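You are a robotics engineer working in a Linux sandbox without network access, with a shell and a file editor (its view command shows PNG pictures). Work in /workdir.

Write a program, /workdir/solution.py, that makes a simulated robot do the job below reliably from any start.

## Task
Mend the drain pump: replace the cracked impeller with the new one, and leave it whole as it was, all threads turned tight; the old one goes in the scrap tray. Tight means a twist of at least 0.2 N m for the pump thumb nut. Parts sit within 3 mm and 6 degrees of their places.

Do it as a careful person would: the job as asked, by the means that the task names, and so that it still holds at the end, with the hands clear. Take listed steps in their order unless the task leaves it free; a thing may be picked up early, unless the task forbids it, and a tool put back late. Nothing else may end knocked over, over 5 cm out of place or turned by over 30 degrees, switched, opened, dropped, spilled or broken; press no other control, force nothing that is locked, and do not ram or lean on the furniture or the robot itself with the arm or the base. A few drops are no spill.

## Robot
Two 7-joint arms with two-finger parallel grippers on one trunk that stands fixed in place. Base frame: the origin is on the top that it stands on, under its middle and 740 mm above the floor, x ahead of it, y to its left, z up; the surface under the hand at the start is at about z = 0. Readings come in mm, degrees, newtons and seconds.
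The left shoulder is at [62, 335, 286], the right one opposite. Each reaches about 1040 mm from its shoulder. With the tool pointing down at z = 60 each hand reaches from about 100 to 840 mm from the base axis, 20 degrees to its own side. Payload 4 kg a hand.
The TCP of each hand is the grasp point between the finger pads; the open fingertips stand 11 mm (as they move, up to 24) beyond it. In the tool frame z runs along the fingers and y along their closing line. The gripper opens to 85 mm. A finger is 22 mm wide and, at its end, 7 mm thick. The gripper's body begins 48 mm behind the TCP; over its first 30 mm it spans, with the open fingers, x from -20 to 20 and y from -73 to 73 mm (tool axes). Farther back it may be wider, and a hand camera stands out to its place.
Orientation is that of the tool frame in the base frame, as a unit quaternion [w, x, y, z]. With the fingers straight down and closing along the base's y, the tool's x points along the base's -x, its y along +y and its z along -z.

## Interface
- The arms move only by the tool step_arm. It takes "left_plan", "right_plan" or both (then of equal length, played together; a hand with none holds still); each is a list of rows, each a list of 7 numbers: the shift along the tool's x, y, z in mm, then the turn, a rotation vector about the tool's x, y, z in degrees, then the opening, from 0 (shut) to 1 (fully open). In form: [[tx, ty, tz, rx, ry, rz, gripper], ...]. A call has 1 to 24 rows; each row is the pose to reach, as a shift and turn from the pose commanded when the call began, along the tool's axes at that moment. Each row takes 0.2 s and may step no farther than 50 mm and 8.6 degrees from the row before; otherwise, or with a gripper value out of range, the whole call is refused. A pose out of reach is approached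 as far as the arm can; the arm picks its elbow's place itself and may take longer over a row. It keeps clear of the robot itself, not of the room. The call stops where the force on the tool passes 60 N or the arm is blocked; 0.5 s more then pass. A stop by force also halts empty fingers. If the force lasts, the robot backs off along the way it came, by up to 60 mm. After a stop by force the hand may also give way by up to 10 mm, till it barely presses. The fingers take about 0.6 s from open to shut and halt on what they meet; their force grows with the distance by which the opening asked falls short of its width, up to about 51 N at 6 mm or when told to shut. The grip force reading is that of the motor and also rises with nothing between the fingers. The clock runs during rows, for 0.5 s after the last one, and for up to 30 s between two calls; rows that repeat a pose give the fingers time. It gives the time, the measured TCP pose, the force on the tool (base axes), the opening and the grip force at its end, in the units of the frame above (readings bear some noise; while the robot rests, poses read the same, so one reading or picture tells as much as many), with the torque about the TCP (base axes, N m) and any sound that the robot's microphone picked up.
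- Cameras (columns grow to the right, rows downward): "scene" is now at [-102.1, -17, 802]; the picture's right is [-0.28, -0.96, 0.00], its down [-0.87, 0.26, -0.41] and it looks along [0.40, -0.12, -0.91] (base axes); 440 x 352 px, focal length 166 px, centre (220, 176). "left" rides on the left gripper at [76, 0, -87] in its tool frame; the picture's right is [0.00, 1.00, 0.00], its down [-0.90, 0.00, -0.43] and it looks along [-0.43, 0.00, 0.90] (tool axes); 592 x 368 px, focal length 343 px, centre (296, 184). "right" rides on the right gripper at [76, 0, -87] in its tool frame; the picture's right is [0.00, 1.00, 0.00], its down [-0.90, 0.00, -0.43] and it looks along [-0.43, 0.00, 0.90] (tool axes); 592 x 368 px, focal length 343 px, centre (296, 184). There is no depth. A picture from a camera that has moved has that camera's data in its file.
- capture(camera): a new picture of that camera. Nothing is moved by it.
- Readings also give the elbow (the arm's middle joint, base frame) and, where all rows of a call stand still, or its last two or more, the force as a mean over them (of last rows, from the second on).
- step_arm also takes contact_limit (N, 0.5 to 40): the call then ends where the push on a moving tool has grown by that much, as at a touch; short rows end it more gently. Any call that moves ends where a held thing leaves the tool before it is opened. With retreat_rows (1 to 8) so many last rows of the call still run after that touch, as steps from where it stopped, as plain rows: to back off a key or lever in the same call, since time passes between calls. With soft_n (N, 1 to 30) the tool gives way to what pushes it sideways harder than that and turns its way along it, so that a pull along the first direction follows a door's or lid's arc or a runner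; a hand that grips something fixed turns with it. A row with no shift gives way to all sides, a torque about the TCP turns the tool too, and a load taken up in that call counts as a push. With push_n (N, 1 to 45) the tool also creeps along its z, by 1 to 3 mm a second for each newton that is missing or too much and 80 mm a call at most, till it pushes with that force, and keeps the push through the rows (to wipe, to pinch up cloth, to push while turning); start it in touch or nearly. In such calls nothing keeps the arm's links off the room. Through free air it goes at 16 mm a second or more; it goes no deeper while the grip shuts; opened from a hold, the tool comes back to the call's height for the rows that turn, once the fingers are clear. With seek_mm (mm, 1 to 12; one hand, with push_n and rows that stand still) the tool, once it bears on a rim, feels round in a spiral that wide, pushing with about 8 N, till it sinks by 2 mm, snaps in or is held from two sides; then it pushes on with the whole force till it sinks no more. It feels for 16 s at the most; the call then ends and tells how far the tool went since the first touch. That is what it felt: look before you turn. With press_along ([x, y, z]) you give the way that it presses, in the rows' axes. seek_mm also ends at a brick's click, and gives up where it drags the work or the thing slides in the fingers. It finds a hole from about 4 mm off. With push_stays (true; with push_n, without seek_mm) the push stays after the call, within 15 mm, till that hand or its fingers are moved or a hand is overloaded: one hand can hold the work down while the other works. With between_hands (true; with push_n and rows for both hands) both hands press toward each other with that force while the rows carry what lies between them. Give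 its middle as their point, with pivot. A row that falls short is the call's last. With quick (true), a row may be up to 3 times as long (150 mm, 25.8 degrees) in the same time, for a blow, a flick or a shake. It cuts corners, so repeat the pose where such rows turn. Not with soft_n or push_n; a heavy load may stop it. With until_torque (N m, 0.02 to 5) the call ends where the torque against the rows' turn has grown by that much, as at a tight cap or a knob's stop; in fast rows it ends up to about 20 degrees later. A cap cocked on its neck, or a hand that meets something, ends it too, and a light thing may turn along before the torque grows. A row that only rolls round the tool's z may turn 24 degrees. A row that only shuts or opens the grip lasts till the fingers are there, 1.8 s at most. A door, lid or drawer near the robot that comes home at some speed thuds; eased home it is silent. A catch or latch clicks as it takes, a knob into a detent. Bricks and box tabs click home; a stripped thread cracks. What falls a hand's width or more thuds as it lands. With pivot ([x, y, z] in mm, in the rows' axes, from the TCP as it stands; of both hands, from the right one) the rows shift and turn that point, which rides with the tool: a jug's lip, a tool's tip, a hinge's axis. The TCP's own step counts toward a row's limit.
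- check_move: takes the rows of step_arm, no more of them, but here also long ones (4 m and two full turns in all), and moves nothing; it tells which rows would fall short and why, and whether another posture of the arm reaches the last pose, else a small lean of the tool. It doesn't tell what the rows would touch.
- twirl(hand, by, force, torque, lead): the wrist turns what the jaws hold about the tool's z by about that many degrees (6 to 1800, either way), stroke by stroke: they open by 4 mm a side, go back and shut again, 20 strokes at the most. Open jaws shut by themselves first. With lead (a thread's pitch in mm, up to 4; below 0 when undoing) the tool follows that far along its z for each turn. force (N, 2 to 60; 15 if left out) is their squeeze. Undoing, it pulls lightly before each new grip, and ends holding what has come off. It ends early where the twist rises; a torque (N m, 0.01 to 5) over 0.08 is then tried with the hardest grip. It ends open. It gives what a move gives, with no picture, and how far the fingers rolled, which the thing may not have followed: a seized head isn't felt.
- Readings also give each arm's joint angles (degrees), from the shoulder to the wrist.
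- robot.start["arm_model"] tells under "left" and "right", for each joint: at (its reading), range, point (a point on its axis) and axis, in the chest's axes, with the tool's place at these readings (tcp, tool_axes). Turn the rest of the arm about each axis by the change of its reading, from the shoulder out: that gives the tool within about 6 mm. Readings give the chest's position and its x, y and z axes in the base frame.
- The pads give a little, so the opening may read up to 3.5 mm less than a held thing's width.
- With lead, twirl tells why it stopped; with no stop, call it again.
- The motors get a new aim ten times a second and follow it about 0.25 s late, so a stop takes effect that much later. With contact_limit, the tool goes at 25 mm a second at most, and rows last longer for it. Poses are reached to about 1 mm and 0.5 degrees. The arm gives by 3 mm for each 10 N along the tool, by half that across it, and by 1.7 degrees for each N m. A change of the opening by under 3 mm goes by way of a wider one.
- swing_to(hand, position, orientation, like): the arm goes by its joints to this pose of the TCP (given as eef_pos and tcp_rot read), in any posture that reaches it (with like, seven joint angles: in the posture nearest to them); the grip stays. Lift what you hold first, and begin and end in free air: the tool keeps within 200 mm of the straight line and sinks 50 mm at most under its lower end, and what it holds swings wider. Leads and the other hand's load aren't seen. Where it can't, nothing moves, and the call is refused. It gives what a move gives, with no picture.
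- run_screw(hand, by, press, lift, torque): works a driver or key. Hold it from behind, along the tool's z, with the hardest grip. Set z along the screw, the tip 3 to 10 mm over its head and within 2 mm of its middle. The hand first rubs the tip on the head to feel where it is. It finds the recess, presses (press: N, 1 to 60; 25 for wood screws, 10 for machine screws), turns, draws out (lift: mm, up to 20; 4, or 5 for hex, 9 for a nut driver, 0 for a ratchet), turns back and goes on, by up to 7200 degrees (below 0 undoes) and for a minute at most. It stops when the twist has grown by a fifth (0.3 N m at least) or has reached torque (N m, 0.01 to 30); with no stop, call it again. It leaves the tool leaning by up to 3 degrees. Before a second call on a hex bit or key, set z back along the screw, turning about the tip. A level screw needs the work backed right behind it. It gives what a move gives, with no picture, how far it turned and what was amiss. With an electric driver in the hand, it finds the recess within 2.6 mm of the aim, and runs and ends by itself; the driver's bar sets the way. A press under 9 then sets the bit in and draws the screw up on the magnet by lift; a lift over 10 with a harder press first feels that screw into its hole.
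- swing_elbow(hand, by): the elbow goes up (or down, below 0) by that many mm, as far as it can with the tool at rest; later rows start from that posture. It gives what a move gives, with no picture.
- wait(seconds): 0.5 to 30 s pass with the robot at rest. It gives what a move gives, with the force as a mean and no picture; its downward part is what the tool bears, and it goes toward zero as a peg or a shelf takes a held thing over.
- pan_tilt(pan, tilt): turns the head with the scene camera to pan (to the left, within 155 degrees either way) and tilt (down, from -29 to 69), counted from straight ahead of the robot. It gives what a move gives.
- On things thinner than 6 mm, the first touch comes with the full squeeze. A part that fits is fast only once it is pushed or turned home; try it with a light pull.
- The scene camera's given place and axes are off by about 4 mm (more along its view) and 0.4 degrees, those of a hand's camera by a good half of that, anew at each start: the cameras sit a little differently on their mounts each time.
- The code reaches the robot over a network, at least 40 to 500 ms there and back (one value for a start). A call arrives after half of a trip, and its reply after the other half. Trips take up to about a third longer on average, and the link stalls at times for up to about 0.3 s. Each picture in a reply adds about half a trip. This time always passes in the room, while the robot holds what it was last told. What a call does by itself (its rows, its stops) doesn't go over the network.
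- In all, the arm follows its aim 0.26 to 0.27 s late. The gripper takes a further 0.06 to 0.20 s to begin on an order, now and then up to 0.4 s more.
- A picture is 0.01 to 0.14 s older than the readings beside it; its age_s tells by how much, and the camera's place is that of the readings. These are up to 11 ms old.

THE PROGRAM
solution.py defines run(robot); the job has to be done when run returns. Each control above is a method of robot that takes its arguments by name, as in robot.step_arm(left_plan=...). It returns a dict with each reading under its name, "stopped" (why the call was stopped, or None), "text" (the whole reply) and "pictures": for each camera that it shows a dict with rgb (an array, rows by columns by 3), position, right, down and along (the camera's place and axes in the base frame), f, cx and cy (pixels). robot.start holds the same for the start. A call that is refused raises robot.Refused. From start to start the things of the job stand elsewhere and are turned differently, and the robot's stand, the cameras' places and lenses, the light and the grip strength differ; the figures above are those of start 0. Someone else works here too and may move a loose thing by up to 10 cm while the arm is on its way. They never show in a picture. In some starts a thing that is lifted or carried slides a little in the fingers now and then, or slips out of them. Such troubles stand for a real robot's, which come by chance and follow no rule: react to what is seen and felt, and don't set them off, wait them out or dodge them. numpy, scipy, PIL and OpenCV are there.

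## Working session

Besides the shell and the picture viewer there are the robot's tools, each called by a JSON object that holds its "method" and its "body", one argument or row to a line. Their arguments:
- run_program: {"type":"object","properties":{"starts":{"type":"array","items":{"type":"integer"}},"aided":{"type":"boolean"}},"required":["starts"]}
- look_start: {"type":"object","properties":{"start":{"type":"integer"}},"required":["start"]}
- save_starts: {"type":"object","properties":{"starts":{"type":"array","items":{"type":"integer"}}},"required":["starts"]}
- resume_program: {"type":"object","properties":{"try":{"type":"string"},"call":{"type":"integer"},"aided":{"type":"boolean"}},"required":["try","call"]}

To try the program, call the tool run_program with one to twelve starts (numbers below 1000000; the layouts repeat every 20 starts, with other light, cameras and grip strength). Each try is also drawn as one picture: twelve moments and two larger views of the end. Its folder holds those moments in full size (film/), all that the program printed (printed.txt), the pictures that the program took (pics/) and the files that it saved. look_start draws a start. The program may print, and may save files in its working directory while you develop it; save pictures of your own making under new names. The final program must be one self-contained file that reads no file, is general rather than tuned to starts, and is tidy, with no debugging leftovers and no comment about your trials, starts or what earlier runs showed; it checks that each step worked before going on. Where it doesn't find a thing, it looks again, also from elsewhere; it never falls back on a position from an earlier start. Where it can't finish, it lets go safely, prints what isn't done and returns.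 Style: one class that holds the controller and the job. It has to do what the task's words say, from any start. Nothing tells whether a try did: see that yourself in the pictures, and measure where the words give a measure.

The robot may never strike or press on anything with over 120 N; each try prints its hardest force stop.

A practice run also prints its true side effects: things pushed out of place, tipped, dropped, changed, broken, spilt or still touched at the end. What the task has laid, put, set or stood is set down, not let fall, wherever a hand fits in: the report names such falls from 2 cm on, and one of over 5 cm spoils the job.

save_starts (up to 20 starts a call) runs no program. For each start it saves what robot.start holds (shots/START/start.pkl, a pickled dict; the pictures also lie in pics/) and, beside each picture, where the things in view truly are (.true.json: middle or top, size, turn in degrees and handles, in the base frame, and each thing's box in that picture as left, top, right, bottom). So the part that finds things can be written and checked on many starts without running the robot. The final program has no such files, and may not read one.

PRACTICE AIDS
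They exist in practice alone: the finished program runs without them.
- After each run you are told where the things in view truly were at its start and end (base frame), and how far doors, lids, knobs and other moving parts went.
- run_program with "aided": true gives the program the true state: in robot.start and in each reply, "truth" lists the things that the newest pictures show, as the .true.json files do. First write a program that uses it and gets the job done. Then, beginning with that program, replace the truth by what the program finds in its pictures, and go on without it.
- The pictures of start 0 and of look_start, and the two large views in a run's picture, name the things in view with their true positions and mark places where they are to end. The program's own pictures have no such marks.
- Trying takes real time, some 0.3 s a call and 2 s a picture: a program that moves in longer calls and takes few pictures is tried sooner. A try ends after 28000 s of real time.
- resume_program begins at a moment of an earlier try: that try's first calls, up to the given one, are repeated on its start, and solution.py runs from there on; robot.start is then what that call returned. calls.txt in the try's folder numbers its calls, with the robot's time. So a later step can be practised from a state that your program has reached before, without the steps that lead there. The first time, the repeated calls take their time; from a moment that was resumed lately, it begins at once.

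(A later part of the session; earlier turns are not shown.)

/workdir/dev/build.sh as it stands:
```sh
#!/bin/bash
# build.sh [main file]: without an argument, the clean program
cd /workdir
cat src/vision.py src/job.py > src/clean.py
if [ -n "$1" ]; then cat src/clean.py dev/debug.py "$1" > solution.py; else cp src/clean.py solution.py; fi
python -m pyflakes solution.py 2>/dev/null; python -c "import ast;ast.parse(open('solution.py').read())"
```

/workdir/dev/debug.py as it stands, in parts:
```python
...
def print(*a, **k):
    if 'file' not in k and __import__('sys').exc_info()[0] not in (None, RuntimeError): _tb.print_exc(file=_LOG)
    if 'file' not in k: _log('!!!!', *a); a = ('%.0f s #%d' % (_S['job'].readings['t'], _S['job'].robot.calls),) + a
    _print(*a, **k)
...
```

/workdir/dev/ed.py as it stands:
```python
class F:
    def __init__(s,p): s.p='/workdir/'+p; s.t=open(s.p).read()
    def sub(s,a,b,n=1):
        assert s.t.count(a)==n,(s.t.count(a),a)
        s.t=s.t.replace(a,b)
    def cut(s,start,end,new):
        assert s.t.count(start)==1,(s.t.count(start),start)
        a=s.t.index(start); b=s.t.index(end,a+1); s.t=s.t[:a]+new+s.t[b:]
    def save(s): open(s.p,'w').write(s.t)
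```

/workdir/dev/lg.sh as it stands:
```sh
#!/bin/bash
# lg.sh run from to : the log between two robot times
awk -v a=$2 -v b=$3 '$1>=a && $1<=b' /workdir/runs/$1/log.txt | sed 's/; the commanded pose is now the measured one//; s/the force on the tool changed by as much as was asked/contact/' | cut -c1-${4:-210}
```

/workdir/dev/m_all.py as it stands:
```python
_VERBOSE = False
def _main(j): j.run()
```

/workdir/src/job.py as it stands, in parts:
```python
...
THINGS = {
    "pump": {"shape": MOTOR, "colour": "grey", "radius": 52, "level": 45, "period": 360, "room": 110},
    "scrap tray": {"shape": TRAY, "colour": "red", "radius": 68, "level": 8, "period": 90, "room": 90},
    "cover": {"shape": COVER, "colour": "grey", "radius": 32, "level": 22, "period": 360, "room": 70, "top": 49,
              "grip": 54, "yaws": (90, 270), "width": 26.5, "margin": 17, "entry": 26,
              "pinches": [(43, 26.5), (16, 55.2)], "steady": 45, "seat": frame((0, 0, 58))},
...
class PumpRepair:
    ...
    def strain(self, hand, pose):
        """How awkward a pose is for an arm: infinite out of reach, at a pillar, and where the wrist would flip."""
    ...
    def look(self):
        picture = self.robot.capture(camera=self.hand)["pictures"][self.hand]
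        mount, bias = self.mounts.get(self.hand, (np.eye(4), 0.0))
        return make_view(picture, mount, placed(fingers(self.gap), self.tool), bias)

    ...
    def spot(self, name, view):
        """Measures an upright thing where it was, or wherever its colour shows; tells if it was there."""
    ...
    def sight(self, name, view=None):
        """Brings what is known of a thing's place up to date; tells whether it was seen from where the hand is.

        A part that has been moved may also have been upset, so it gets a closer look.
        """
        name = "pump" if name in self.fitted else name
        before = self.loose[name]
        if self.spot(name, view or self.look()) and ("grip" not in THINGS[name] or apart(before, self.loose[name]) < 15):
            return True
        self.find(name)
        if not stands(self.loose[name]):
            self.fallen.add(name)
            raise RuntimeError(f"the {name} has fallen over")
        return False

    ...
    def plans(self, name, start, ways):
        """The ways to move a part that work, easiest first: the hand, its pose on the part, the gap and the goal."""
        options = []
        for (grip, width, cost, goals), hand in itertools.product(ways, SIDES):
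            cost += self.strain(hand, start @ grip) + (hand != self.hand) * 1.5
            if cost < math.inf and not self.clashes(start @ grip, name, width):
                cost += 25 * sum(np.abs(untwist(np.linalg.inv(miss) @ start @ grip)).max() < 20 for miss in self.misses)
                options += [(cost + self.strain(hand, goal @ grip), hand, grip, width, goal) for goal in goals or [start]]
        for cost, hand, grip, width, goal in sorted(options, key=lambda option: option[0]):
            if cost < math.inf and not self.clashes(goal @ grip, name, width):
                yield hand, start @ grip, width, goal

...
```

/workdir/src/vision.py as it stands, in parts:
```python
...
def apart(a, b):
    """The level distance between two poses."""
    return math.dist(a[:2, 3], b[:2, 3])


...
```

```bash
cd /workdir/dev && cat > e19.py <<'EOF'
from ed import F
j=F('src/job.py')
j.sub('''        if self.spot(name, view or self.look()) and ("grip" not in THINGS[name] or apart(before, self.loose[name]) < 15):
            return True
''','''        seen = self.spot(name, view or self.look())
        if seen and ("grip" not in THINGS[name] or apart(before, self.loose[name]) < 15):
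            return True
''')
j.sub('''                options += [(cost + self.strain(hand, goal @ grip), hand, grip, width, goal) for goal in goals or [start]]
''','''                options += [(cost + self.strain(hand, goal @ grip), hand, grip, width, goal)
                            for goal in goals or [start]]
''')
j.save()
EOF
PYTHONPATH=. python e19.py; cd ..; python - <<'EOF'
for p in ('src/job.py','src/vision.py'):
    for i,l in enumerate(open(p),1):
        if len(l.rstrip('\n'))>120: print(p,i,len(l))
import ast,re,collections
s=open('src/vision.py').read()+open('src/job.py').read()
t=ast.parse(s)
names=[n.name for n in ast.walk(t) if isinstance(n,ast.FunctionDef)]
for n in t.body:
    if isinstance(n,ast.Assign):
        for x in ast.walk(n.targets[0]):
            if isinstance(x,ast.Name): names.append(x.id)
for n in names:
    if len(re.findall(r'\b'+n+r'\b',s))<2: print('unused',n)
EOF
dev/build.sh dev/m_all.py; ls runs | tail -5; nproc
```

```text
unused __init__
030_start12
031_start104
031_start12
032_start104
033_start104
2
```

{"method": "run_program", "body": {
  "starts": [120,121,122,123,126,127],
  "aided": true
}}

```text
start 120: the program ran to its end; ended at 1071 s after 674 calls; force stops 0; side effects: none; picture: runs/034_start120/film.png
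truly, at the start (base frame, mm): drain pump motor middle [253.0, 8.0, 42.0], turned -86.0 degrees; new impeller middle [291.0, 319.0, 9.0], turned 57.0 degrees; pump cover middle [238.0, 7.0, 82.0], turned -86.0 degrees; pump thumb nut middle [250.0, 56.0, 84.0], turned -86.0 degrees; pump thumb nut middle [256.0, -40.0, 84.0], turned -86.0 degrees; pmp scrap top [231.0, -256.0, 4.0], turned -63.0 degrees; drain pump leaflet middle [515.0, 14.0, 133.0], turned -90.0 degrees; scrap tray middle [231.0, -256.0, 7.0], turned -63.0 degrees; spares tray middle [215.0, 231.0, 7.0], turned -104.0 degrees; red tea towel middle [280.0, -465.0, 21.0], its own corners [[154.0, -469.0, 1.0], [245.0, -515.0, 1.0], [419.0, -414.0, 1.0], [310.0, -511.0, 23.0]], 19% lying open; green glass cloth middle [232.0, 505.0, 22.0], its own corners [[287.0, 557.0, 7.0], [248.0, 459.0, 1.0], [296.0, 476.0, 32.0], [167.0, 631.0, 1.0]], 25% lying open
truly, at the end (base frame, mm): drain pump motor middle [250.0, 4.0, 42.0], turned -91.0 degrees; new impeller middle [250.0, 4.0, 69.0], turned -1.0 degrees; pump cover middle [235.0, 4.0, 82.0], turned -91.0 degrees; pump thumb nut middle [251.0, 52.0, 84.0], turned 15.0 degrees; pump thumb nut middle [249.0, -44.0, 84.0], turned 41.0 degrees; cracked impeller middle [232.0, -256.0, 13.0], turned -122.0 degrees; pmp scrap top [231.0, -256.0, 4.0], turned -63.0 degrees
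1071 s #674 The pump is mended.
1071 s #674 END real 1330 s, cpu 46 s, pics 88 calls 674

start 121: the program ran to its end; ended at 1112 s after 740 calls; force stops 0; side effects: none; picture: runs/034_start121/film.png
truly, at the start (base frame, mm): drain pump motor middle [371.0, 71.0, 42.0], turned -96.0 degrees; new impeller middle [344.0, 254.0, 13.0], turned 89.0 degrees; pump cover middle [355.0, 73.0, 82.0], turned -96.0 degrees; pump thumb nut middle [376.0, 119.0, 84.0], turned -96.0 degrees; pump thumb nut middle [366.0, 24.0, 84.0], turned -96.0 degrees; cracked impeller middle [371.0, 71.0, 69.0], turned -96.0 degrees; pmp scrap top [361.0, -220.0, 4.0], turned -91.0 degrees; scrap tray middle [361.0, -220.0, 7.0], turned -91.0 degrees; drain pump leaflet middle [621.0, 49.0, 133.0], turned -90.0 degrees; spares tray middle [316.0, 296.0, 7.0], turned -98.0 degrees; red tea towel middle [386.0, -429.0, 21.0], its own corners [[260.0, -433.0, 1.0], [351.0, -479.0, 1.0], [525.0, -379.0, 1.0], [416.0, -476.0, 23.0]], 19% lying open
truly, at the end (base frame, mm): drain pump motor middle [363.0, 76.0, 42.0], turned -99.0 degrees; new impeller middle [363.0, 76.0, 69.0], turned 80.0 degrees; pump cover middle [348.0, 79.0, 82.0], turned -99.0 degrees; pump thumb nut middle [370.0, 123.0, 84.0], turned 13.0 degrees; pump thumb nut middle [356.0, 29.0, 84.0], turned 38.0 degrees; cracked impeller middle [361.0, -219.0, 13.0], turned -122.0 degrees; pmp scrap top [361.0, -220.0, 4.0], turned -91.0 degrees
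548 s #355 Trouble: the cover has swung round in the fingers
624 s #406 Trouble: the first nut has swung round in the fingers
857 s #564 Trouble: the second nut has swung round in the fingers
889 s #589 Trouble: the second nut has swung round in the fingers
1112 s #740 The pump is mended.
1112 s #740 END real 1374 s, cpu 51 s, pics 97 calls 740

start 122: the program ran to its end; ended at 1138 s after 646 calls; force stops 0; side effects: none; picture: runs/034_start122/film.png
truly, at the start (base frame, mm): drain pump motor middle [280.0, 49.0, 42.0], turned -90.0 degrees; new impeller middle [376.0, 277.0, 9.0], turned -56.0 degrees; pump cover middle [265.0, 49.0, 82.0], turned -90.0 degrees; pump thumb nut middle [280.0, 97.0, 84.0], turned -90.0 degrees; pump thumb nut middle [280.0, 1.0, 84.0], turned -90.0 degrees; cracked impeller middle [280.0, 49.0, 69.0], turned -90.0 degrees; pmp scrap top [255.0, -211.0, 4.0], turned -68.0 degrees; drain pump leaflet middle [550.0, 49.0, 133.0], turned -90.0 degrees; scrap tray middle [255.0, -211.0, 7.0], turned -68.0 degrees; spares tray middle [290.0, 304.0, 7.0], turned -99.0 degrees
truly, at the end (base frame, mm): drain pump motor middle [273.0, 46.0, 42.0], turned -101.0 degrees; new impeller middle [273.0, 45.0, 69.0], turned -101.0 degrees; pump cover middle [259.0, 49.0, 82.0], turned -102.0 degrees; pump thumb nut middle [283.0, 93.0, 84.0], turned -17.0 degrees; pump thumb nut middle [264.0, -1.0, 84.0], turned -24.0 degrees; cracked impeller middle [256.0, -211.0, 13.0], turned -128.0 degrees; pmp scrap top [255.0, -211.0, 4.0], turned -68.0 degrees
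1138 s #646 The pump is mended.
1138 s #646 END real 1372 s, cpu 59 s, pics 82 calls 646

start 123: the program ran to its end; ended at 204 s after 88 calls; force stops 0; side effects: none; picture: runs/034_start123/film.png
truly, at the start (base frame, mm): drain pump motor middle [209.0, -111.0, 42.0], turned -123.0 degrees; new impeller middle [295.0, 172.0, 13.0], turned -81.0 degrees; pump cover middle [196.0, -103.0, 82.0], turned -123.0 degrees; pump thumb nut middle [236.0, -71.0, 84.0], turned -123.0 degrees; pmp scrap top [316.0, -279.0, 4.0], turned -80.0 degrees; drain pump leaflet middle [578.0, -30.0, 133.0], turned -93.0 degrees; scrap tray middle [316.0, -279.0, 7.0], turned -80.0 degrees; red tea towel middle [350.0, -535.0, 21.0], its own corners [[225.0, -539.0, 1.0], [316.0, -585.0, 1.0], [490.0, -485.0, 1.0], [380.0, -582.0, 23.0]], 19% lying open; spares tray middle [290.0, 202.0, 7.0], turned -59.0 degrees
truly, at the end (base frame, mm): drain pump motor middle [209.0, -111.0, 42.0], turned -123.0 degrees; new impeller middle [295.0, 172.0, 13.0], turned -81.0 degrees; pump cover middle [196.0, -103.0, 82.0], turned -123.0 degrees; pump thumb nut middle [236.0, -71.0, 84.0], turned -123.0 degrees; pump thumb nut middle [183.0, -152.0, 84.0], turned -123.0 degrees; cracked impeller middle [209.0, -111.0, 69.0], turned -123.0 degrees; pmp scrap top [316.0, -279.0, 4.0], turned -80.0 degrees
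62 s #18 Trouble: the views of the pump do not agree
72 s #24 Trouble: it found no way there; nothing moved
98 s #38 Trouble: the views of the pump do not agree
108 s #44 Trouble: it found no way there; nothing moved
145 s #58 Trouble: the views of the pump do not agree
156 s #64 Trouble: it found no way there; nothing moved
192 s #78 Trouble: the views of the pump do not agree
203 s #84 Trouble: it found no way there; nothing moved
203 s #84 Not done: find the pump, the scrap tray and the new impeller; take the first nut off; take the second nut off; take the cover off; lay the cracked impeller in the scrap tray; fit the new impeller; fit the cover; screw the first nut on tight; screw the second nut on tight
203 s #84 END real 206 s, cpu 69 s, pics 32 calls 84

start 126: the program ran to its end; ended at 1107 s after 673 calls; force stops 0; side effects: none; picture: runs/034_start126/film.png
truly, at the start (base frame, mm): drain pump motor middle [344.0, -18.0, 42.0], turned -74.0 degrees; new impeller middle [321.0, 255.0, 13.0], turned 80.0 degrees; pump cover middle [329.0, -22.0, 82.0], turned -74.0 degrees; pump thumb nut middle [331.0, 28.0, 84.0], turned -74.0 degrees; pump thumb nut middle [357.0, -65.0, 84.0], turned -74.0 degrees; cracked impeller middle [344.0, -18.0, 69.0], turned -74.0 degrees; pmp scrap top [286.0, -238.0, 4.0], turned -90.0 degrees; drain pump leaflet middle [586.0, 14.0, 133.0], turned -90.0 degrees; scrap tray middle [286.0, -238.0, 7.0], turned -90.0 degrees; spares tray middle [282.0, 222.0, 7.0], turned -86.0 degrees; red tea towel middle [350.0, -465.0, 21.0], its own corners [[225.0, -469.0, 1.0], [316.0, -515.0, 1.0], [490.0, -414.0, 1.0], [380.0, -511.0, 23.0]], 19% lying open; green glass cloth middle [303.0, 505.0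, 22.0], its own corners [[358.0, 557.0, 7.0], [318.0, 459.0, 1.0], [367.0, 476.0, 32.0], [238.0, 631.0, 1.0]], 25% lying open
truly, at the end (base frame, mm): drain pump motor middle [342.0, -20.0, 42.0], turned -69.0 degrees; pump cover middle [328.0, -25.0, 82.0], turned -70.0 degrees; pump thumb nut middle [325.0, 25.0, 84.0], turned 36.0 degrees; pump thumb nut middle [359.0, -65.0, 84.0], turned -6.0 degrees; cracked impeller middle [287.0, -238.0, 13.0], turned -120.0 degrees; pmp scrap top [286.0, -238.0, 4.0], turned -90.0 degrees
500 s #288 Trouble: the fingers did not get hold of the cracked impeller
1106 s #673 The pump is mended.
1106 s #673 END real 1360 s, cpu 56 s, pics 86 calls 673

start 127: the program ran to its end; ended at 1239 s after 661 calls; force stops 0; side effects: none; picture: runs/034_start127/film.png
truly, at the start (base frame, mm): drain pump motor middle [347.0, 98.0, 42.0], turned -115.0 degrees; new impeller middle [307.0, 269.0, 9.0], turned -12.0 degrees; pump cover middle [334.0, 104.0, 82.0], turned -115.0 degrees; pump thumb nut middle [368.0, 141.0, 84.0], turned -115.0 degrees; pump thumb nut middle [327.0, 54.0, 84.0], turned -115.0 degrees; cracked impeller middle [347.0, 98.0, 69.0], turned -115.0 degrees; pmp scrap top [311.0, -173.0, 4.0], turned -80.0 degrees; drain pump leaflet middle [586.0, 85.0, 133.0], turned -90.0 degrees; scrap tray middle [311.0, -173.0, 7.0], turned -80.0 degrees; spares tray middle [288.0, 361.0, 7.0], turned -76.0 degrees; red tea towel middle [350.0, -394.0, 21.0], its own corners [[225.0, -398.0, 1.0], [316.0, -444.0, 1.0], [490.0, -343.0, 1.0], [380.0, -440.0, 23.0]], 19% lying open; green glass cloth middle [303.0, 576.0, 22.0], its own corners [[358.0, 628.0, 7.0], [318.0, 530.0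, 1.0], [367.0, 547.0, 32.0], [238.0, 702.0, 1.0]], 25% lying open
truly, at the end (base frame, mm): drain pump motor middle [340.0, 104.0, 42.0], turned -122.0 degrees; new impeller middle [340.0, 104.0, 69.0], turned -32.0 degrees; pump cover middle [327.0, 112.0, 82.0], turned -122.0 degrees; pump thumb nut middle [365.0, 145.0, 84.0], turned -71.0 degrees; pump thumb nut middle [315.0, 64.0, 84.0], turned -76.0 degrees; cracked impeller middle [311.0, -173.0, 13.0], turned -111.0 degrees; pmp scrap top [311.0, -173.0, 4.0], turned -80.0 degrees
1239 s #661 The pump is mended.
1239 s #661 END real 1449 s, cpu 43 s, pics 78 calls 661
```

```bash
cd /workdir && dev/lg.sh 034_start123 0 100 260; ls runs/034_start123
```

```text
   0.0  STEP () #0
   0.0  > survey left #0
   0.9    #2 swing_to {'hand': 'right'} [330.3, -213.6, 726.0] F [0.1, 0.9, -0.3] T -0.03 gap 85.3 q [23, -15, 0, 52, 0, 99, 1] elb [-40, -377, 694] 
   9.4    #4 swing_to {'hand': 'left'} [328.7, 219.3, 725.7] F [-0.2, 0.2, 0.5] T 0.02 gap 85.3 q [23, -16, 2, 52, -1, 99, 2] elb [-44, 380, 692] 
  17.4    #5 pan_tilt {'pan': 0, 'tilt': 66} [328.5, 219.3, 725.8] F [0.4, 1.1, -0.6] T 0.01 gap 85.3 q [23, -16, 2, 52, -1, 99, 2] elb [-44, 380, 692] 
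  18.9    > calibrate left #6
  18.9      > find pump left #6
  18.9        #7 swing_to {'hand': 'left'} [200.9, -111.5, 260.3] F [-0.7, -1.2, 1.0] T -0.01 gap 85.3 q [69, 14, -3, 102, 1, 49, 0] elb [103, 241, 695] 
  22.8        pic 2 spot pump True met 0.66 of 6 [0.66 0.44 0.19 0.18] (212.6 -109.0 0.0 y-123.2 l0.0) TRUE [209.0, -111.0] z0.0 yaw -123.0 tilt 0 3.8s
  30.5      pic 3 spot pump True met 0.71 of 3 [0.43 0.41] (211.4 -114.6 0.0 y-123.3 l0.0) TRUE [209.0, -111.0] z0.0 yaw -123.0 tilt 0 0.4s
  32.8      pic 4 spot pump True met 0.56 of 3 [0.31 0.3 ] (210.9 -116.2 0.0 y-123.3 l0.0) TRUE [209.0, -111.0] z0.0 yaw -123.0 tilt 0 0.4s
  36.9      pic 5 spot pump True met 0.51 of 12 [0.49 0.35 0.33 0.3 ] (211.7 -108.4 0.0 y-123.6 l0.0) TRUE [209.0, -111.0] z0.0 yaw -123.0 tilt 0 11.7s
  52.1      pic 6 spot pump True met 0.50 of 9 [0.45 0.42 0.37 0.33] (206.2 -107.2 0.0 y-123.5 l0.0) TRUE [209.0, -111.0] z0.0 yaw -123.0 tilt 0 8.2s
  62.0      pic 7 spot pump True met 0.67 of 3 [0.38 0.34] (207.0 -108.0 0.0 y-123.3 l0.0) TRUE [209.0, -111.0] z0.0 yaw -123.0 tilt 0 0.4s
  62.0  !!!! Trouble: the views of the pump do not agree
  62.0  > free_the_hand left #18
  64.1    open (194.2 -65.0 213.7 y-162.1 l0.3) (219.0 -72.0 213.7 y-162.1 l0.3)
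  65.0  > survey left #20
  66.4    #22 swing_to {'hand': 'left'} [328.4, 219.5, 725.5] F [-0.6, 0.7, 0.6] T 0.02 gap 85.3 q [23, -16, 1, 52, -1, 98, 1] elb [-43, 380, 693] 
  71.2    #23 pan_tilt {'pan': 0, 'tilt': 66} [328.4, 219.3, 725.5] F [0.9, 0.2, 0.4] T 0.01 gap 85.3 q [23, -16, 1, 52, -1, 99, 1] elb [-43, 381, 694] 
  72.4    > calibrate right #24
  72.4      > find pump right #24
  72.4  !!!! Trouble: it found no way there; nothing moved
  72.4  > free_the_hand right #24
  72.4  > survey right #24
  72.4    #25 pan_tilt {'pan': 0, 'tilt': 66} [330.1, -213.6, 726.0] F [0.6, 0.0, -1.3] T 0.02 gap 85.3 q [23, -15, 0, 52, 0, 99, 1] elb [-40, -377, 694] 
  74.3    > calibrate left #26
  74.3      > find pump left #26
  74.3        #27 swing_to {'hand': 'left'} [200.7, -111.1, 259.8] F [-1.0, -0.6, -1.0] T -0.01 gap 85.3 q [70, 14, -3, 102, 1, 49, 0] elb [99, 238, 696] 
  78.2        pic 10 spot pump True met 0.63 of 6 [0.63 0.42 0.19 0.18] (213.3 -108.4 0.0 y-123.5 l0.0) TRUE [209.0, -111.0] z0.0 yaw -123.0 tilt 0 3.4s
  85.5      pic 11 spot pump True met 0.67 of 3 [0.5  0.39] (211.6 -114.3 0.0 y-123.3 l0.0) TRUE [209.0, -111.0] z0.0 yaw -123.0 tilt 0 0.4s
  87.5      pic 12 spot pump True met 0.59 of 3 [0.32 0.31] (210.9 -116.0 0.0 y-123.3 l0.0) TRUE [209.0, -111.0] z0.0 yaw -123.0 tilt 0 0.4s
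  91.6      pic 13 spot pump True met 0.62 of 3 [0.44 0.34] (211.9 -109.0 0.0 y-123.6 l0.0) TRUE [209.0, -111.0] z0.0 yaw -123.0 tilt 0 0.4s
  95.5      pic 14 spot pump True met 0.58 of 3 [0.37 0.29] (206.5 -107.1 0.0 y-123.4 l0.0) TRUE [209.0, -111.0] z0.0 yaw -123.0 tilt 0 0.4s
  97.5      pic 15 spot pump True met 0.64 of 3 [0.35 0.28] (207.0 -108.5 0.0 y-123.3 l0.0) TRUE [209.0, -111.0] z0.0 yaw -123.0 tilt 0 0.4s
  97.5  !!!! Trouble: the views of the pump do not agree
  97.5  > free_the_hand left #38
  99.6    open (193.7 -62.3 214.9 y-161.7 l0.1) (219.0 -72.0 214.9 y-161.7 l0.1)
calls.txt
film
film.png
fit_002_spot_pump.jpg
fit_003_spot_pump.jpg
fit_004_spot_pump.jpg
fit_005_spot_pump.jpg
fit_006_spot_pump.jpg
fit_007_spot_pump.jpg
fit_010_spot_pump.jpg
fit_011_spot_pump.jpg
fit_012_spot_pump.jpg
fit_013_spot_pump.jpg
fit_014_spot_pump.jpg
fit_015_spot_pump.jpg
fit_018_spot_pump.jpg
fit_019_spot_pump.jpg
fit_020_spot_pump.jpg
fit_021_spot_pump.jpg
fit_022_spot_pump.jpg
fit_023_spot_pump.jpg
fit_026_spot_pump.jpg
fit_027_spot_pump.jpg
fit_028_spot_pump.jpg
fit_029_spot_pump.jpg
fit_030_spot_pump.jpg
fit_031_spot_pump.jpg
log.txt
pics
printed.txt
solution.py
state_0000.pkl
state_0084.pkl
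```

```bash
cd /workdir && dev/lg.sh 034_start126 470 540 240; echo; grep -n "SWUNG" runs/034_start121/log.txt | cut -c1-260
```

```text
 474.9      lower short -1.2 (162.8 -149.3 59.8 y89.7 l0.4)
 474.9      pic 29 hold 2 cover  met 0.46 of 4 [0.46 0.37 0.24] [ 0.01 -0.08 53.08] (163.3 -149.2 6.7 y179.9 l0.1) TRUE [163.0, -134.0] z7.0 yaw 180.0 tilt 0 0.4s
 478.6      #275 step_arm {'contact_limit': 5.0} [161.8, -150.4, 53.0] F [0.0, 0.2, 0.7] T -0.02 gap 26.5 q [78, 42, 1, 96, 0, 42, 12] elb [119, 54, 600] ["stopped in row 7 (left hand): contact; the commanded pose now lies on the row's line
 480.6      lower short 11.9 (161.8 -150.4 53.0 y89.7 l0.4)
 483.5  STEP ('cracked impeller',) #277
 483.5  > scrap cracked impeller left #277
 483.5    > pick cracked impeller left #277
 488.9      pic 30 spot pump True met 0.61 of 3 [0.52 0.48] (340.1 -24.3 0.0 y-66.0 l0.0) TRUE [340.0, -25.0] z0.0 yaw -66.0 tilt 0 0.3s
 488.9      pic 30 fitted cracked impeller met 0.53 of 3 [0.53 0.42] (0.0 -0.1 60.1 y0.5 l0.0) TRUE [340.0, -24.0] z60.0 yaw -66.0 tilt 0
 492.7      pic 31 spot pump True met 0.57 of 3 [0.45 0.4 ] (340.4 -24.8 0.0 y-65.9 l0.0) TRUE [340.0, -25.0] z0.0 yaw -66.0 tilt 0 0.3s
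 492.7      pic 31 fitted cracked impeller met 0.46 of 3 [0.45 0.35] (-0.0 -0.0 60.6 y-0.3 l0.0) TRUE [340.0, -24.0] z60.0 yaw -66.0 tilt 0
 500.0  !!!! Trouble: the fingers did not get hold of the cracked impeller
 500.0  > free_the_hand left #288
 502.5    open (344.1 -25.0 153.3 y159.0 l0.2) (345.0 -24.0 153.3 y159.0 l0.2)
 503.4  > scrap cracked impeller left #291
 503.4    > pick cracked impeller left #291
 504.5      pic 32 spot pump True met 0.62 of 3 [0.47 0.45] (340.0 -24.1 0.0 y-66.0 l0.0) TRUE [340.0, -25.0] z0.0 yaw -66.0 tilt 0 0.3s
 504.5      pic 32 fitted cracked impeller met 0.57 of 3 [0.57 0.43] (0.0 -0.1 59.9 y-0.1 l0.0) TRUE [339.0, -24.0] z60.0 yaw -65.0 tilt 0
 508.2      pic 33 spot pump True met 0.53 of 3 [0.47 0.38] (339.8 -24.5 0.0 y-66.0 l0.0) TRUE [340.0, -25.0] z0.0 yaw -66.0 tilt 0 0.3s
 508.2      pic 33 fitted cracked impeller met 0.48 of 3 [0.47 0.37] (-0.0 -0.0 60.3 y0.8 l0.0) TRUE [339.0, -24.0] z60.0 yaw -65.0 tilt 0
 515.6      pic 34 hold 2 cracked impeller  met 0.44 of 4 [0.41 0.36 0.34] [ 0.    0.14 29.74] (339.7 -24.9 59.8 y-65.4 l0.3) TRUE [340.0, -25.0] z60.0 yaw -65.0 tilt 1 0.3s
 518.0    > put scrap tray 12 left #302
 522.5      pic 35 hold 2 cracked impeller  met 0.36 of 4 [0.34 0.29 0.28] [-0.   -0.22 29.65] (297.0 -250.7 131.0 y-121.3 l0.3) TRUE [297.0, -251.0] z131.0 yaw -120.0 tilt 0 0.3s
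 522.5      pic 35 spot scrap tray True met 0.89 of 3 [0.49 0.46] (286.4 -238.4 0.0 y0.2 l0.0) TRUE [286.0, -238.0] z0.0 yaw -90.0 tilt 0 0.4s
 524.5      pic 36 hold 2 cracked impeller  met 0.41 of 4 [0.31 0.31 0.31] [-0.   -0.24 29.8 ] (287.4 -239.0 130.8 y-119.9 l0.2) TRUE [287.0, -239.0] z130.0 yaw -118.0 tilt 1 0.2s
 524.5      pic 36 spot scrap tray True met 0.92 of 3 [0.67 0.49] (286.4 -238.2 0.0 y0.2 l0.0) TRUE [286.0, -238.0] z0.0 yaw -90.0 tilt 0 0.3s
 530.6      lower short 1.1 (284.4 -236.4 54.9 y106.7 l0.4)
 530.6      pic 37 hold 2 cracked impeller  met 0.36 of 4 [0.27 0.25 0.19] [-0.01  0.54 29.94] (283.7 -236.5 25.0 y-118.3 l0.4) TRUE [284.0, -237.0] z25.0 yaw -118.0 tilt 1 0.2s
 530.6      pic 37 spot scrap tray True met 0.72 of 3 [0.34 0.32] (286.4 -238.6 0.0 y0.0 l0.0) TRUE [286.0, -238.0] z0.0 yaw -90.0 tilt 0 0.4s
 534.5      #314 step_arm {'contact_limit': 5.0} [286.6, -238.1, 33.4] F [-0.3, 0.7, 0.0] T 0.01 gap 24.9 q [71, 56, 5, 68, -5, 56, 10] elb [179, 2, 517] ["stopped in row 15 (left hand): contact; the commanded pose now lies on the row's lin
 538.2      lower short 11.5 (286.6 -238.1 33.4 y105.2 l0.5)

129: 548.1      pic 45 hold 2 cover SWUNG met 0.60 of 4 [0.59 0.37 0.22] [ 5.48 -0.09 61.88] (373.4 70.6 123.3 y-92.5 l10.7) TRUE [354.0, 72.0] z112.0 yaw -92.0 tilt 11 0.5s
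164: 624.1        pic 57 hold 2 first nut SWUNG met 0.71 of 4 [0.66 0.57 0.46] [-1.32  0.4  30.72] (367.3 117.1 91.4 y177.5 l3.1) TRUE [368.0, 119.0] z93.0 yaw 43.0 tilt 0 0.1s
226: 857.0        pic 77 hold 2 second nut SWUNG met 0.63 of 4 [0.52 0.49 0.32] [-1.31  1.33 35.43] (356.6 24.3 127.3 y-157.6 l3.3) TRUE [358.0, 27.0] z129.0 yaw 60.0 tilt 0 0.1s
231: 866.0      pic 78 hold 2 second nut SWUNG met 0.63 of 4 [0.61 0.47 0.37] [-0.08  0.6  34.03] (210.9 89.3 9.3 y-150.2 l3.1) TRUE [211.0, 90.0] z9.0 yaw 68.0 tilt 3 0.1s
242: 889.4        pic 82 hold 2 second nut SWUNG met 0.74 of 4 [0.7  0.57 0.54] [-2.99 -0.01 33.85] (354.7 24.0 130.1 y-158.1 l3.2) TRUE [356.0, 26.0] z132.0 yaw 60.0 tilt 0 0.2s
```

View /workdir/runs/034_start123/film.png

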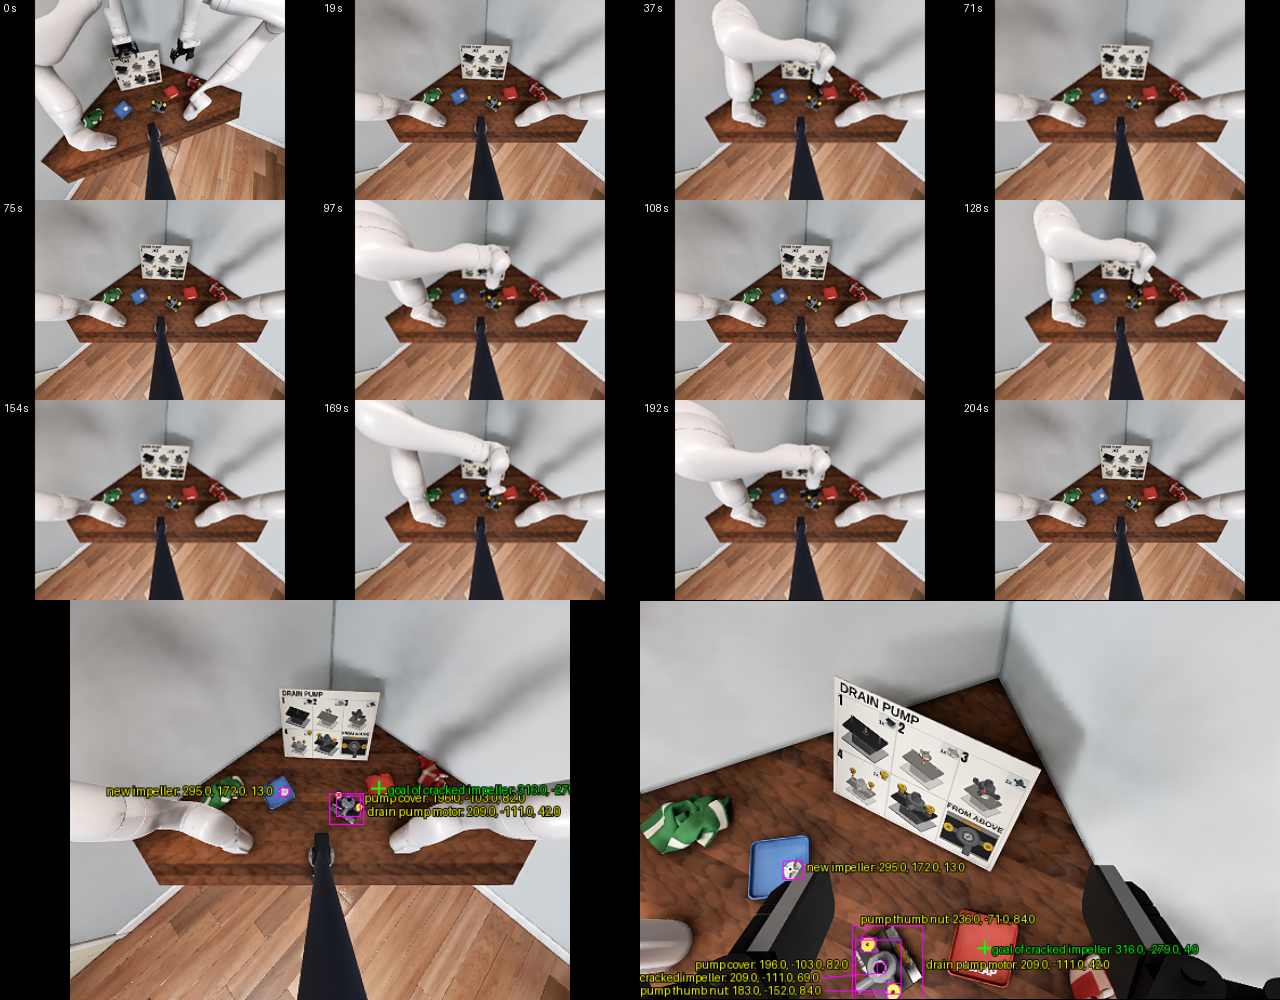

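```bash
cd /workdir && ls runs/034_start123/pics | head -20; cat runs/034_start123/pics/$(ls runs/034_start123/pics | grep json | grep -v true | sed -n 5p) | head -c 1500; echo; cat dev/t11.py | head -50; sed -n 70,120p dev/debug.py
```

```text
000_left.json
000_left.png
000_right.json
000_right.png
000_scene.json
000_scene.png
008_scene.json
008_scene.png
010_left.json
010_left.png
013_left.json
013_left.png
015_left.json
015_left.png
018_left.json
018_left.png
021_left.json
021_left.png
024_left.json
024_left.png
{"position": [215.9, -159.6, 364.8], "right": [-0.956, -0.2935, -0.0003], "down": [-0.2886, 0.9401, 0.1813], "along": [-0.053, 0.1734, -0.9834], "f": 343.2, "cx": 296.0, "cy": 184.0, "age_s": 0.065}
import sys; sys.path.insert(0,'/workdir/src')
from clean import *
import clean,pickle,glob,time
np.set_printoptions(precision=1,suppress=True,linewidth=200)
N={'cover':'pump cover','first nut':'pump thumb nut','second nut':'pump thumb nut'}
b0=clean.best
def bb(f):
    global LAST; LAST=list(f); return b0(LAST)
clean.best=bb
def case(f):
    name,views,place,d,truth=pickle.load(open(f,'rb'))
    for v in views: v['rgb']=v['rgb'].astype(np.float32); v['tone']=16*np.sqrt(v['rgb']+8)
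    j=PumpRepair.__new__(PumpRepair); j.__dict__.update(d); j.misses=[]; j.free=np.full(GRID.shape[:2],200.)
    if 'to_edge' not in d: j.to_edge=j.to_wall=j.free; j.bench=j.free>0
    return j,name,views,place,truth
def test(f,rename=None,plan=True):
    j,name,views,place,truth=case(f)
    if rename: name=rename; j.fallen.add(name)
    t=time.time(); ok=j.examine(name,views,place); p=j.loose[name]
    c=apply(p,(0,0,THINGS[name]['top']/2))
    tr=min(truth[N.get(name,name)],key=lambda x:math.dist(x['centre'],c))
    print(f[-24:],name,ok,c,'lean %.0f'%lean_of(p),'TRUE',tr['centre'],tr['tilt'],np.array([(m*100,lean_of(q)) for m,q in sorted(LAST,key=lambda x:-x[0])[:5]]).astype(int).tolist(),len(LAST),'%.1fs'%(time.time()-t))
    return j
if __name__=='__main__':
    from multiprocessing import Pool
    def go(a): test(*a); sys.stdout.flush()
    fs=[(f,) for r in sys.argv[1:] for f in sorted(glob.glob(f'/workdir/runs/{r}/examine_*.pkl'))]
    with Pool(2) as p: p.map(go,fs,1)
def _rel(s, name):
    l = _S['truth'].get('pump thumb nut'); m = _S['truth'].get('drain pump motor')
    if l and m:
        t = min(l, key=lambda t: math.dist(t['centre'][:2], s.where(name)[:2, 3])); return 'nut rel %d z %s motor %s %s' % ((t['yaw'] - m[0]['yaw']) % 360, t['centre'][2], m[0]['centre'], m[0]['yaw'])
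_wrap('tighten', lambda s, a, r, dt: _log('tighten', a, r, 'turned %.1f' % (sum(s.stroke(a[0])) / 2 + 35 - s.roll(s.hand, s.tool)), _ps(s.tool), _rel(s, a[0])))
_wrap('advance', lambda s, a, r, dt: _log('advance %.0f' % a[1], 'z %.1f' % s.fitted[a[0]][2, 3], _ps(s.tool), 'gf', s.readings[s.hand + '_grasp_force'], 'elb', [round(x) for x in s.readings[s.hand + '_elbow']], _rel(s, a[0])))
_wrap('examine', lambda s, a, r, dt: _log('pic', _S['n'], 'examine', a[0], r, _overlay('examine ' + a[0]), _ps(s.loose[a[0]]) if a[0] in s.loose else None, 'lean %.0f' % lean_of(s.loose[a[0]]) if a[0] in s.loose else None, _true(a[0], s.loose.get(a[0])), '%.1fs' % dt))
_wrap('lifts_off', lambda s, a, r, dt: _log('lifts off', r))
_wrap('ease', lambda s, a, r, dt: _log('ease', a, s.stroke(a[0])))
_wrap('in_the_open', lambda s, a, r, dt: _log('open', _ps(a[0]), _ps(r)) if len(a) == 1 else None)
_wrap('plan', lambda s, a, r, dt: _log('NO PLAN', a[0]) if not r else None)
_wrap('righting', lambda s, a, r, dt: _log('righting', a[0], r and (r[0], _ps(r[1]), 'camz %.2f' % r[1][2, 0], round(r[2], 1), _ps(r[3]), 'lean %.0f' % lean_of(r[3])), '%.1fs' % dt))
_wrap('free_places', lambda s, a, r, dt: _log('free place', a[0], r[0][:2, 3]))
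for _n in ('survey', 'find', 'take_off', 'scrap', 'fit', 'fasten', 'pick', 'put', 'free_the_hand', 'stand_up'): _wrap(_n, None, True)
def _dump(j):
    _pk.dump({k: v for k, v in j.__dict__.items() if k not in ('robot', 'readings', 'free', 'to_edge', 'to_wall', 'bench', 'to_pillar')}, open('state_%04d.pkl' % j.robot.calls, 'wb'))
_attempt = PumpRepair.attempt
def _att(self, step, *a):
    _dump(self); _log('STEP', a, '#%d' % self.robot.calls); return _attempt(self, step, *a)
PumpRepair.attempt = _att
_print = print
def print(*a, **k):
    if 'file' not in k and __import__('sys').exc_info()[0] not in (None, RuntimeError): _tb.print_exc(file=_LOG)
    if 'file' not in k: _log('!!!!', *a); a = ('%.0f s #%d' % (_S['job'].readings['t'], _S['job'].robot.calls),) + a
    _print(*a, **k)
def _restore(robot, run, call):
    import json, glob
    from PIL import Image
    j = PumpRepair.__new__(PumpRepair); j.robot = _Robot(robot); j.readings = dict(robot.start); j.robot.calls = call
    j.fallen = set(); j.misses = []
    j.pillars = np.array([(0, 0), (62, 335), (62, -335)]); j.to_pillar = np.linalg.norm(GRID[:, :, None] - j.pillars, axis=3).min(2)
    j.__dict__.update(_pk.load(open('/workdir/runs/%s/state_%04d.pkl' % (run, call), 'rb')))
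    f = sorted(glob.glob('/workdir/runs/%s/pics/0*_scene.json' % run))[1]
    p = json.load(open(f)); p['rgb'] = np.array(Image.open(f[:-5] + '.png').convert('RGB'))
    j.free, j.to_edge, j.to_wall = map_table(make_view(p)); j.bench = (j.to_edge > 25) & (GRID[..., 0] > 70)
    return j
_examine = PumpRepair.examine
def _ex(self, name, views, place):
    _pk.dump((name, [{k: (v.astype(np.float16) if k == 'rgb' else v) for k, v in w.items() if k != 'tone'} for w in views], place, {k: v for k, v in self.__dict__.items() if k not in ('robot', 'readings', 'free')}, _S['truth']), open('examine_%03d.pkl' % _S['n'], 'wb'))
    return _examine(self, name, views, place)
PumpRepair.examine = _ex
_FROM = None
def run(robot):
    j = _S['job'] = _restore(robot, *_FROM) if _FROM else PumpRepair(_Robot(robot)); _note(robot.start)
    t0 = _time.time()
    try: _main(j)
    except Exception: _tb.print_exc(file=__import__('sys').stdout)
    print('END real %.0f s, cpu %.0f s, pics %d calls %d' % (_time.time() - t0, _time.process_time(), _S['n'], j.robot.calls))
```

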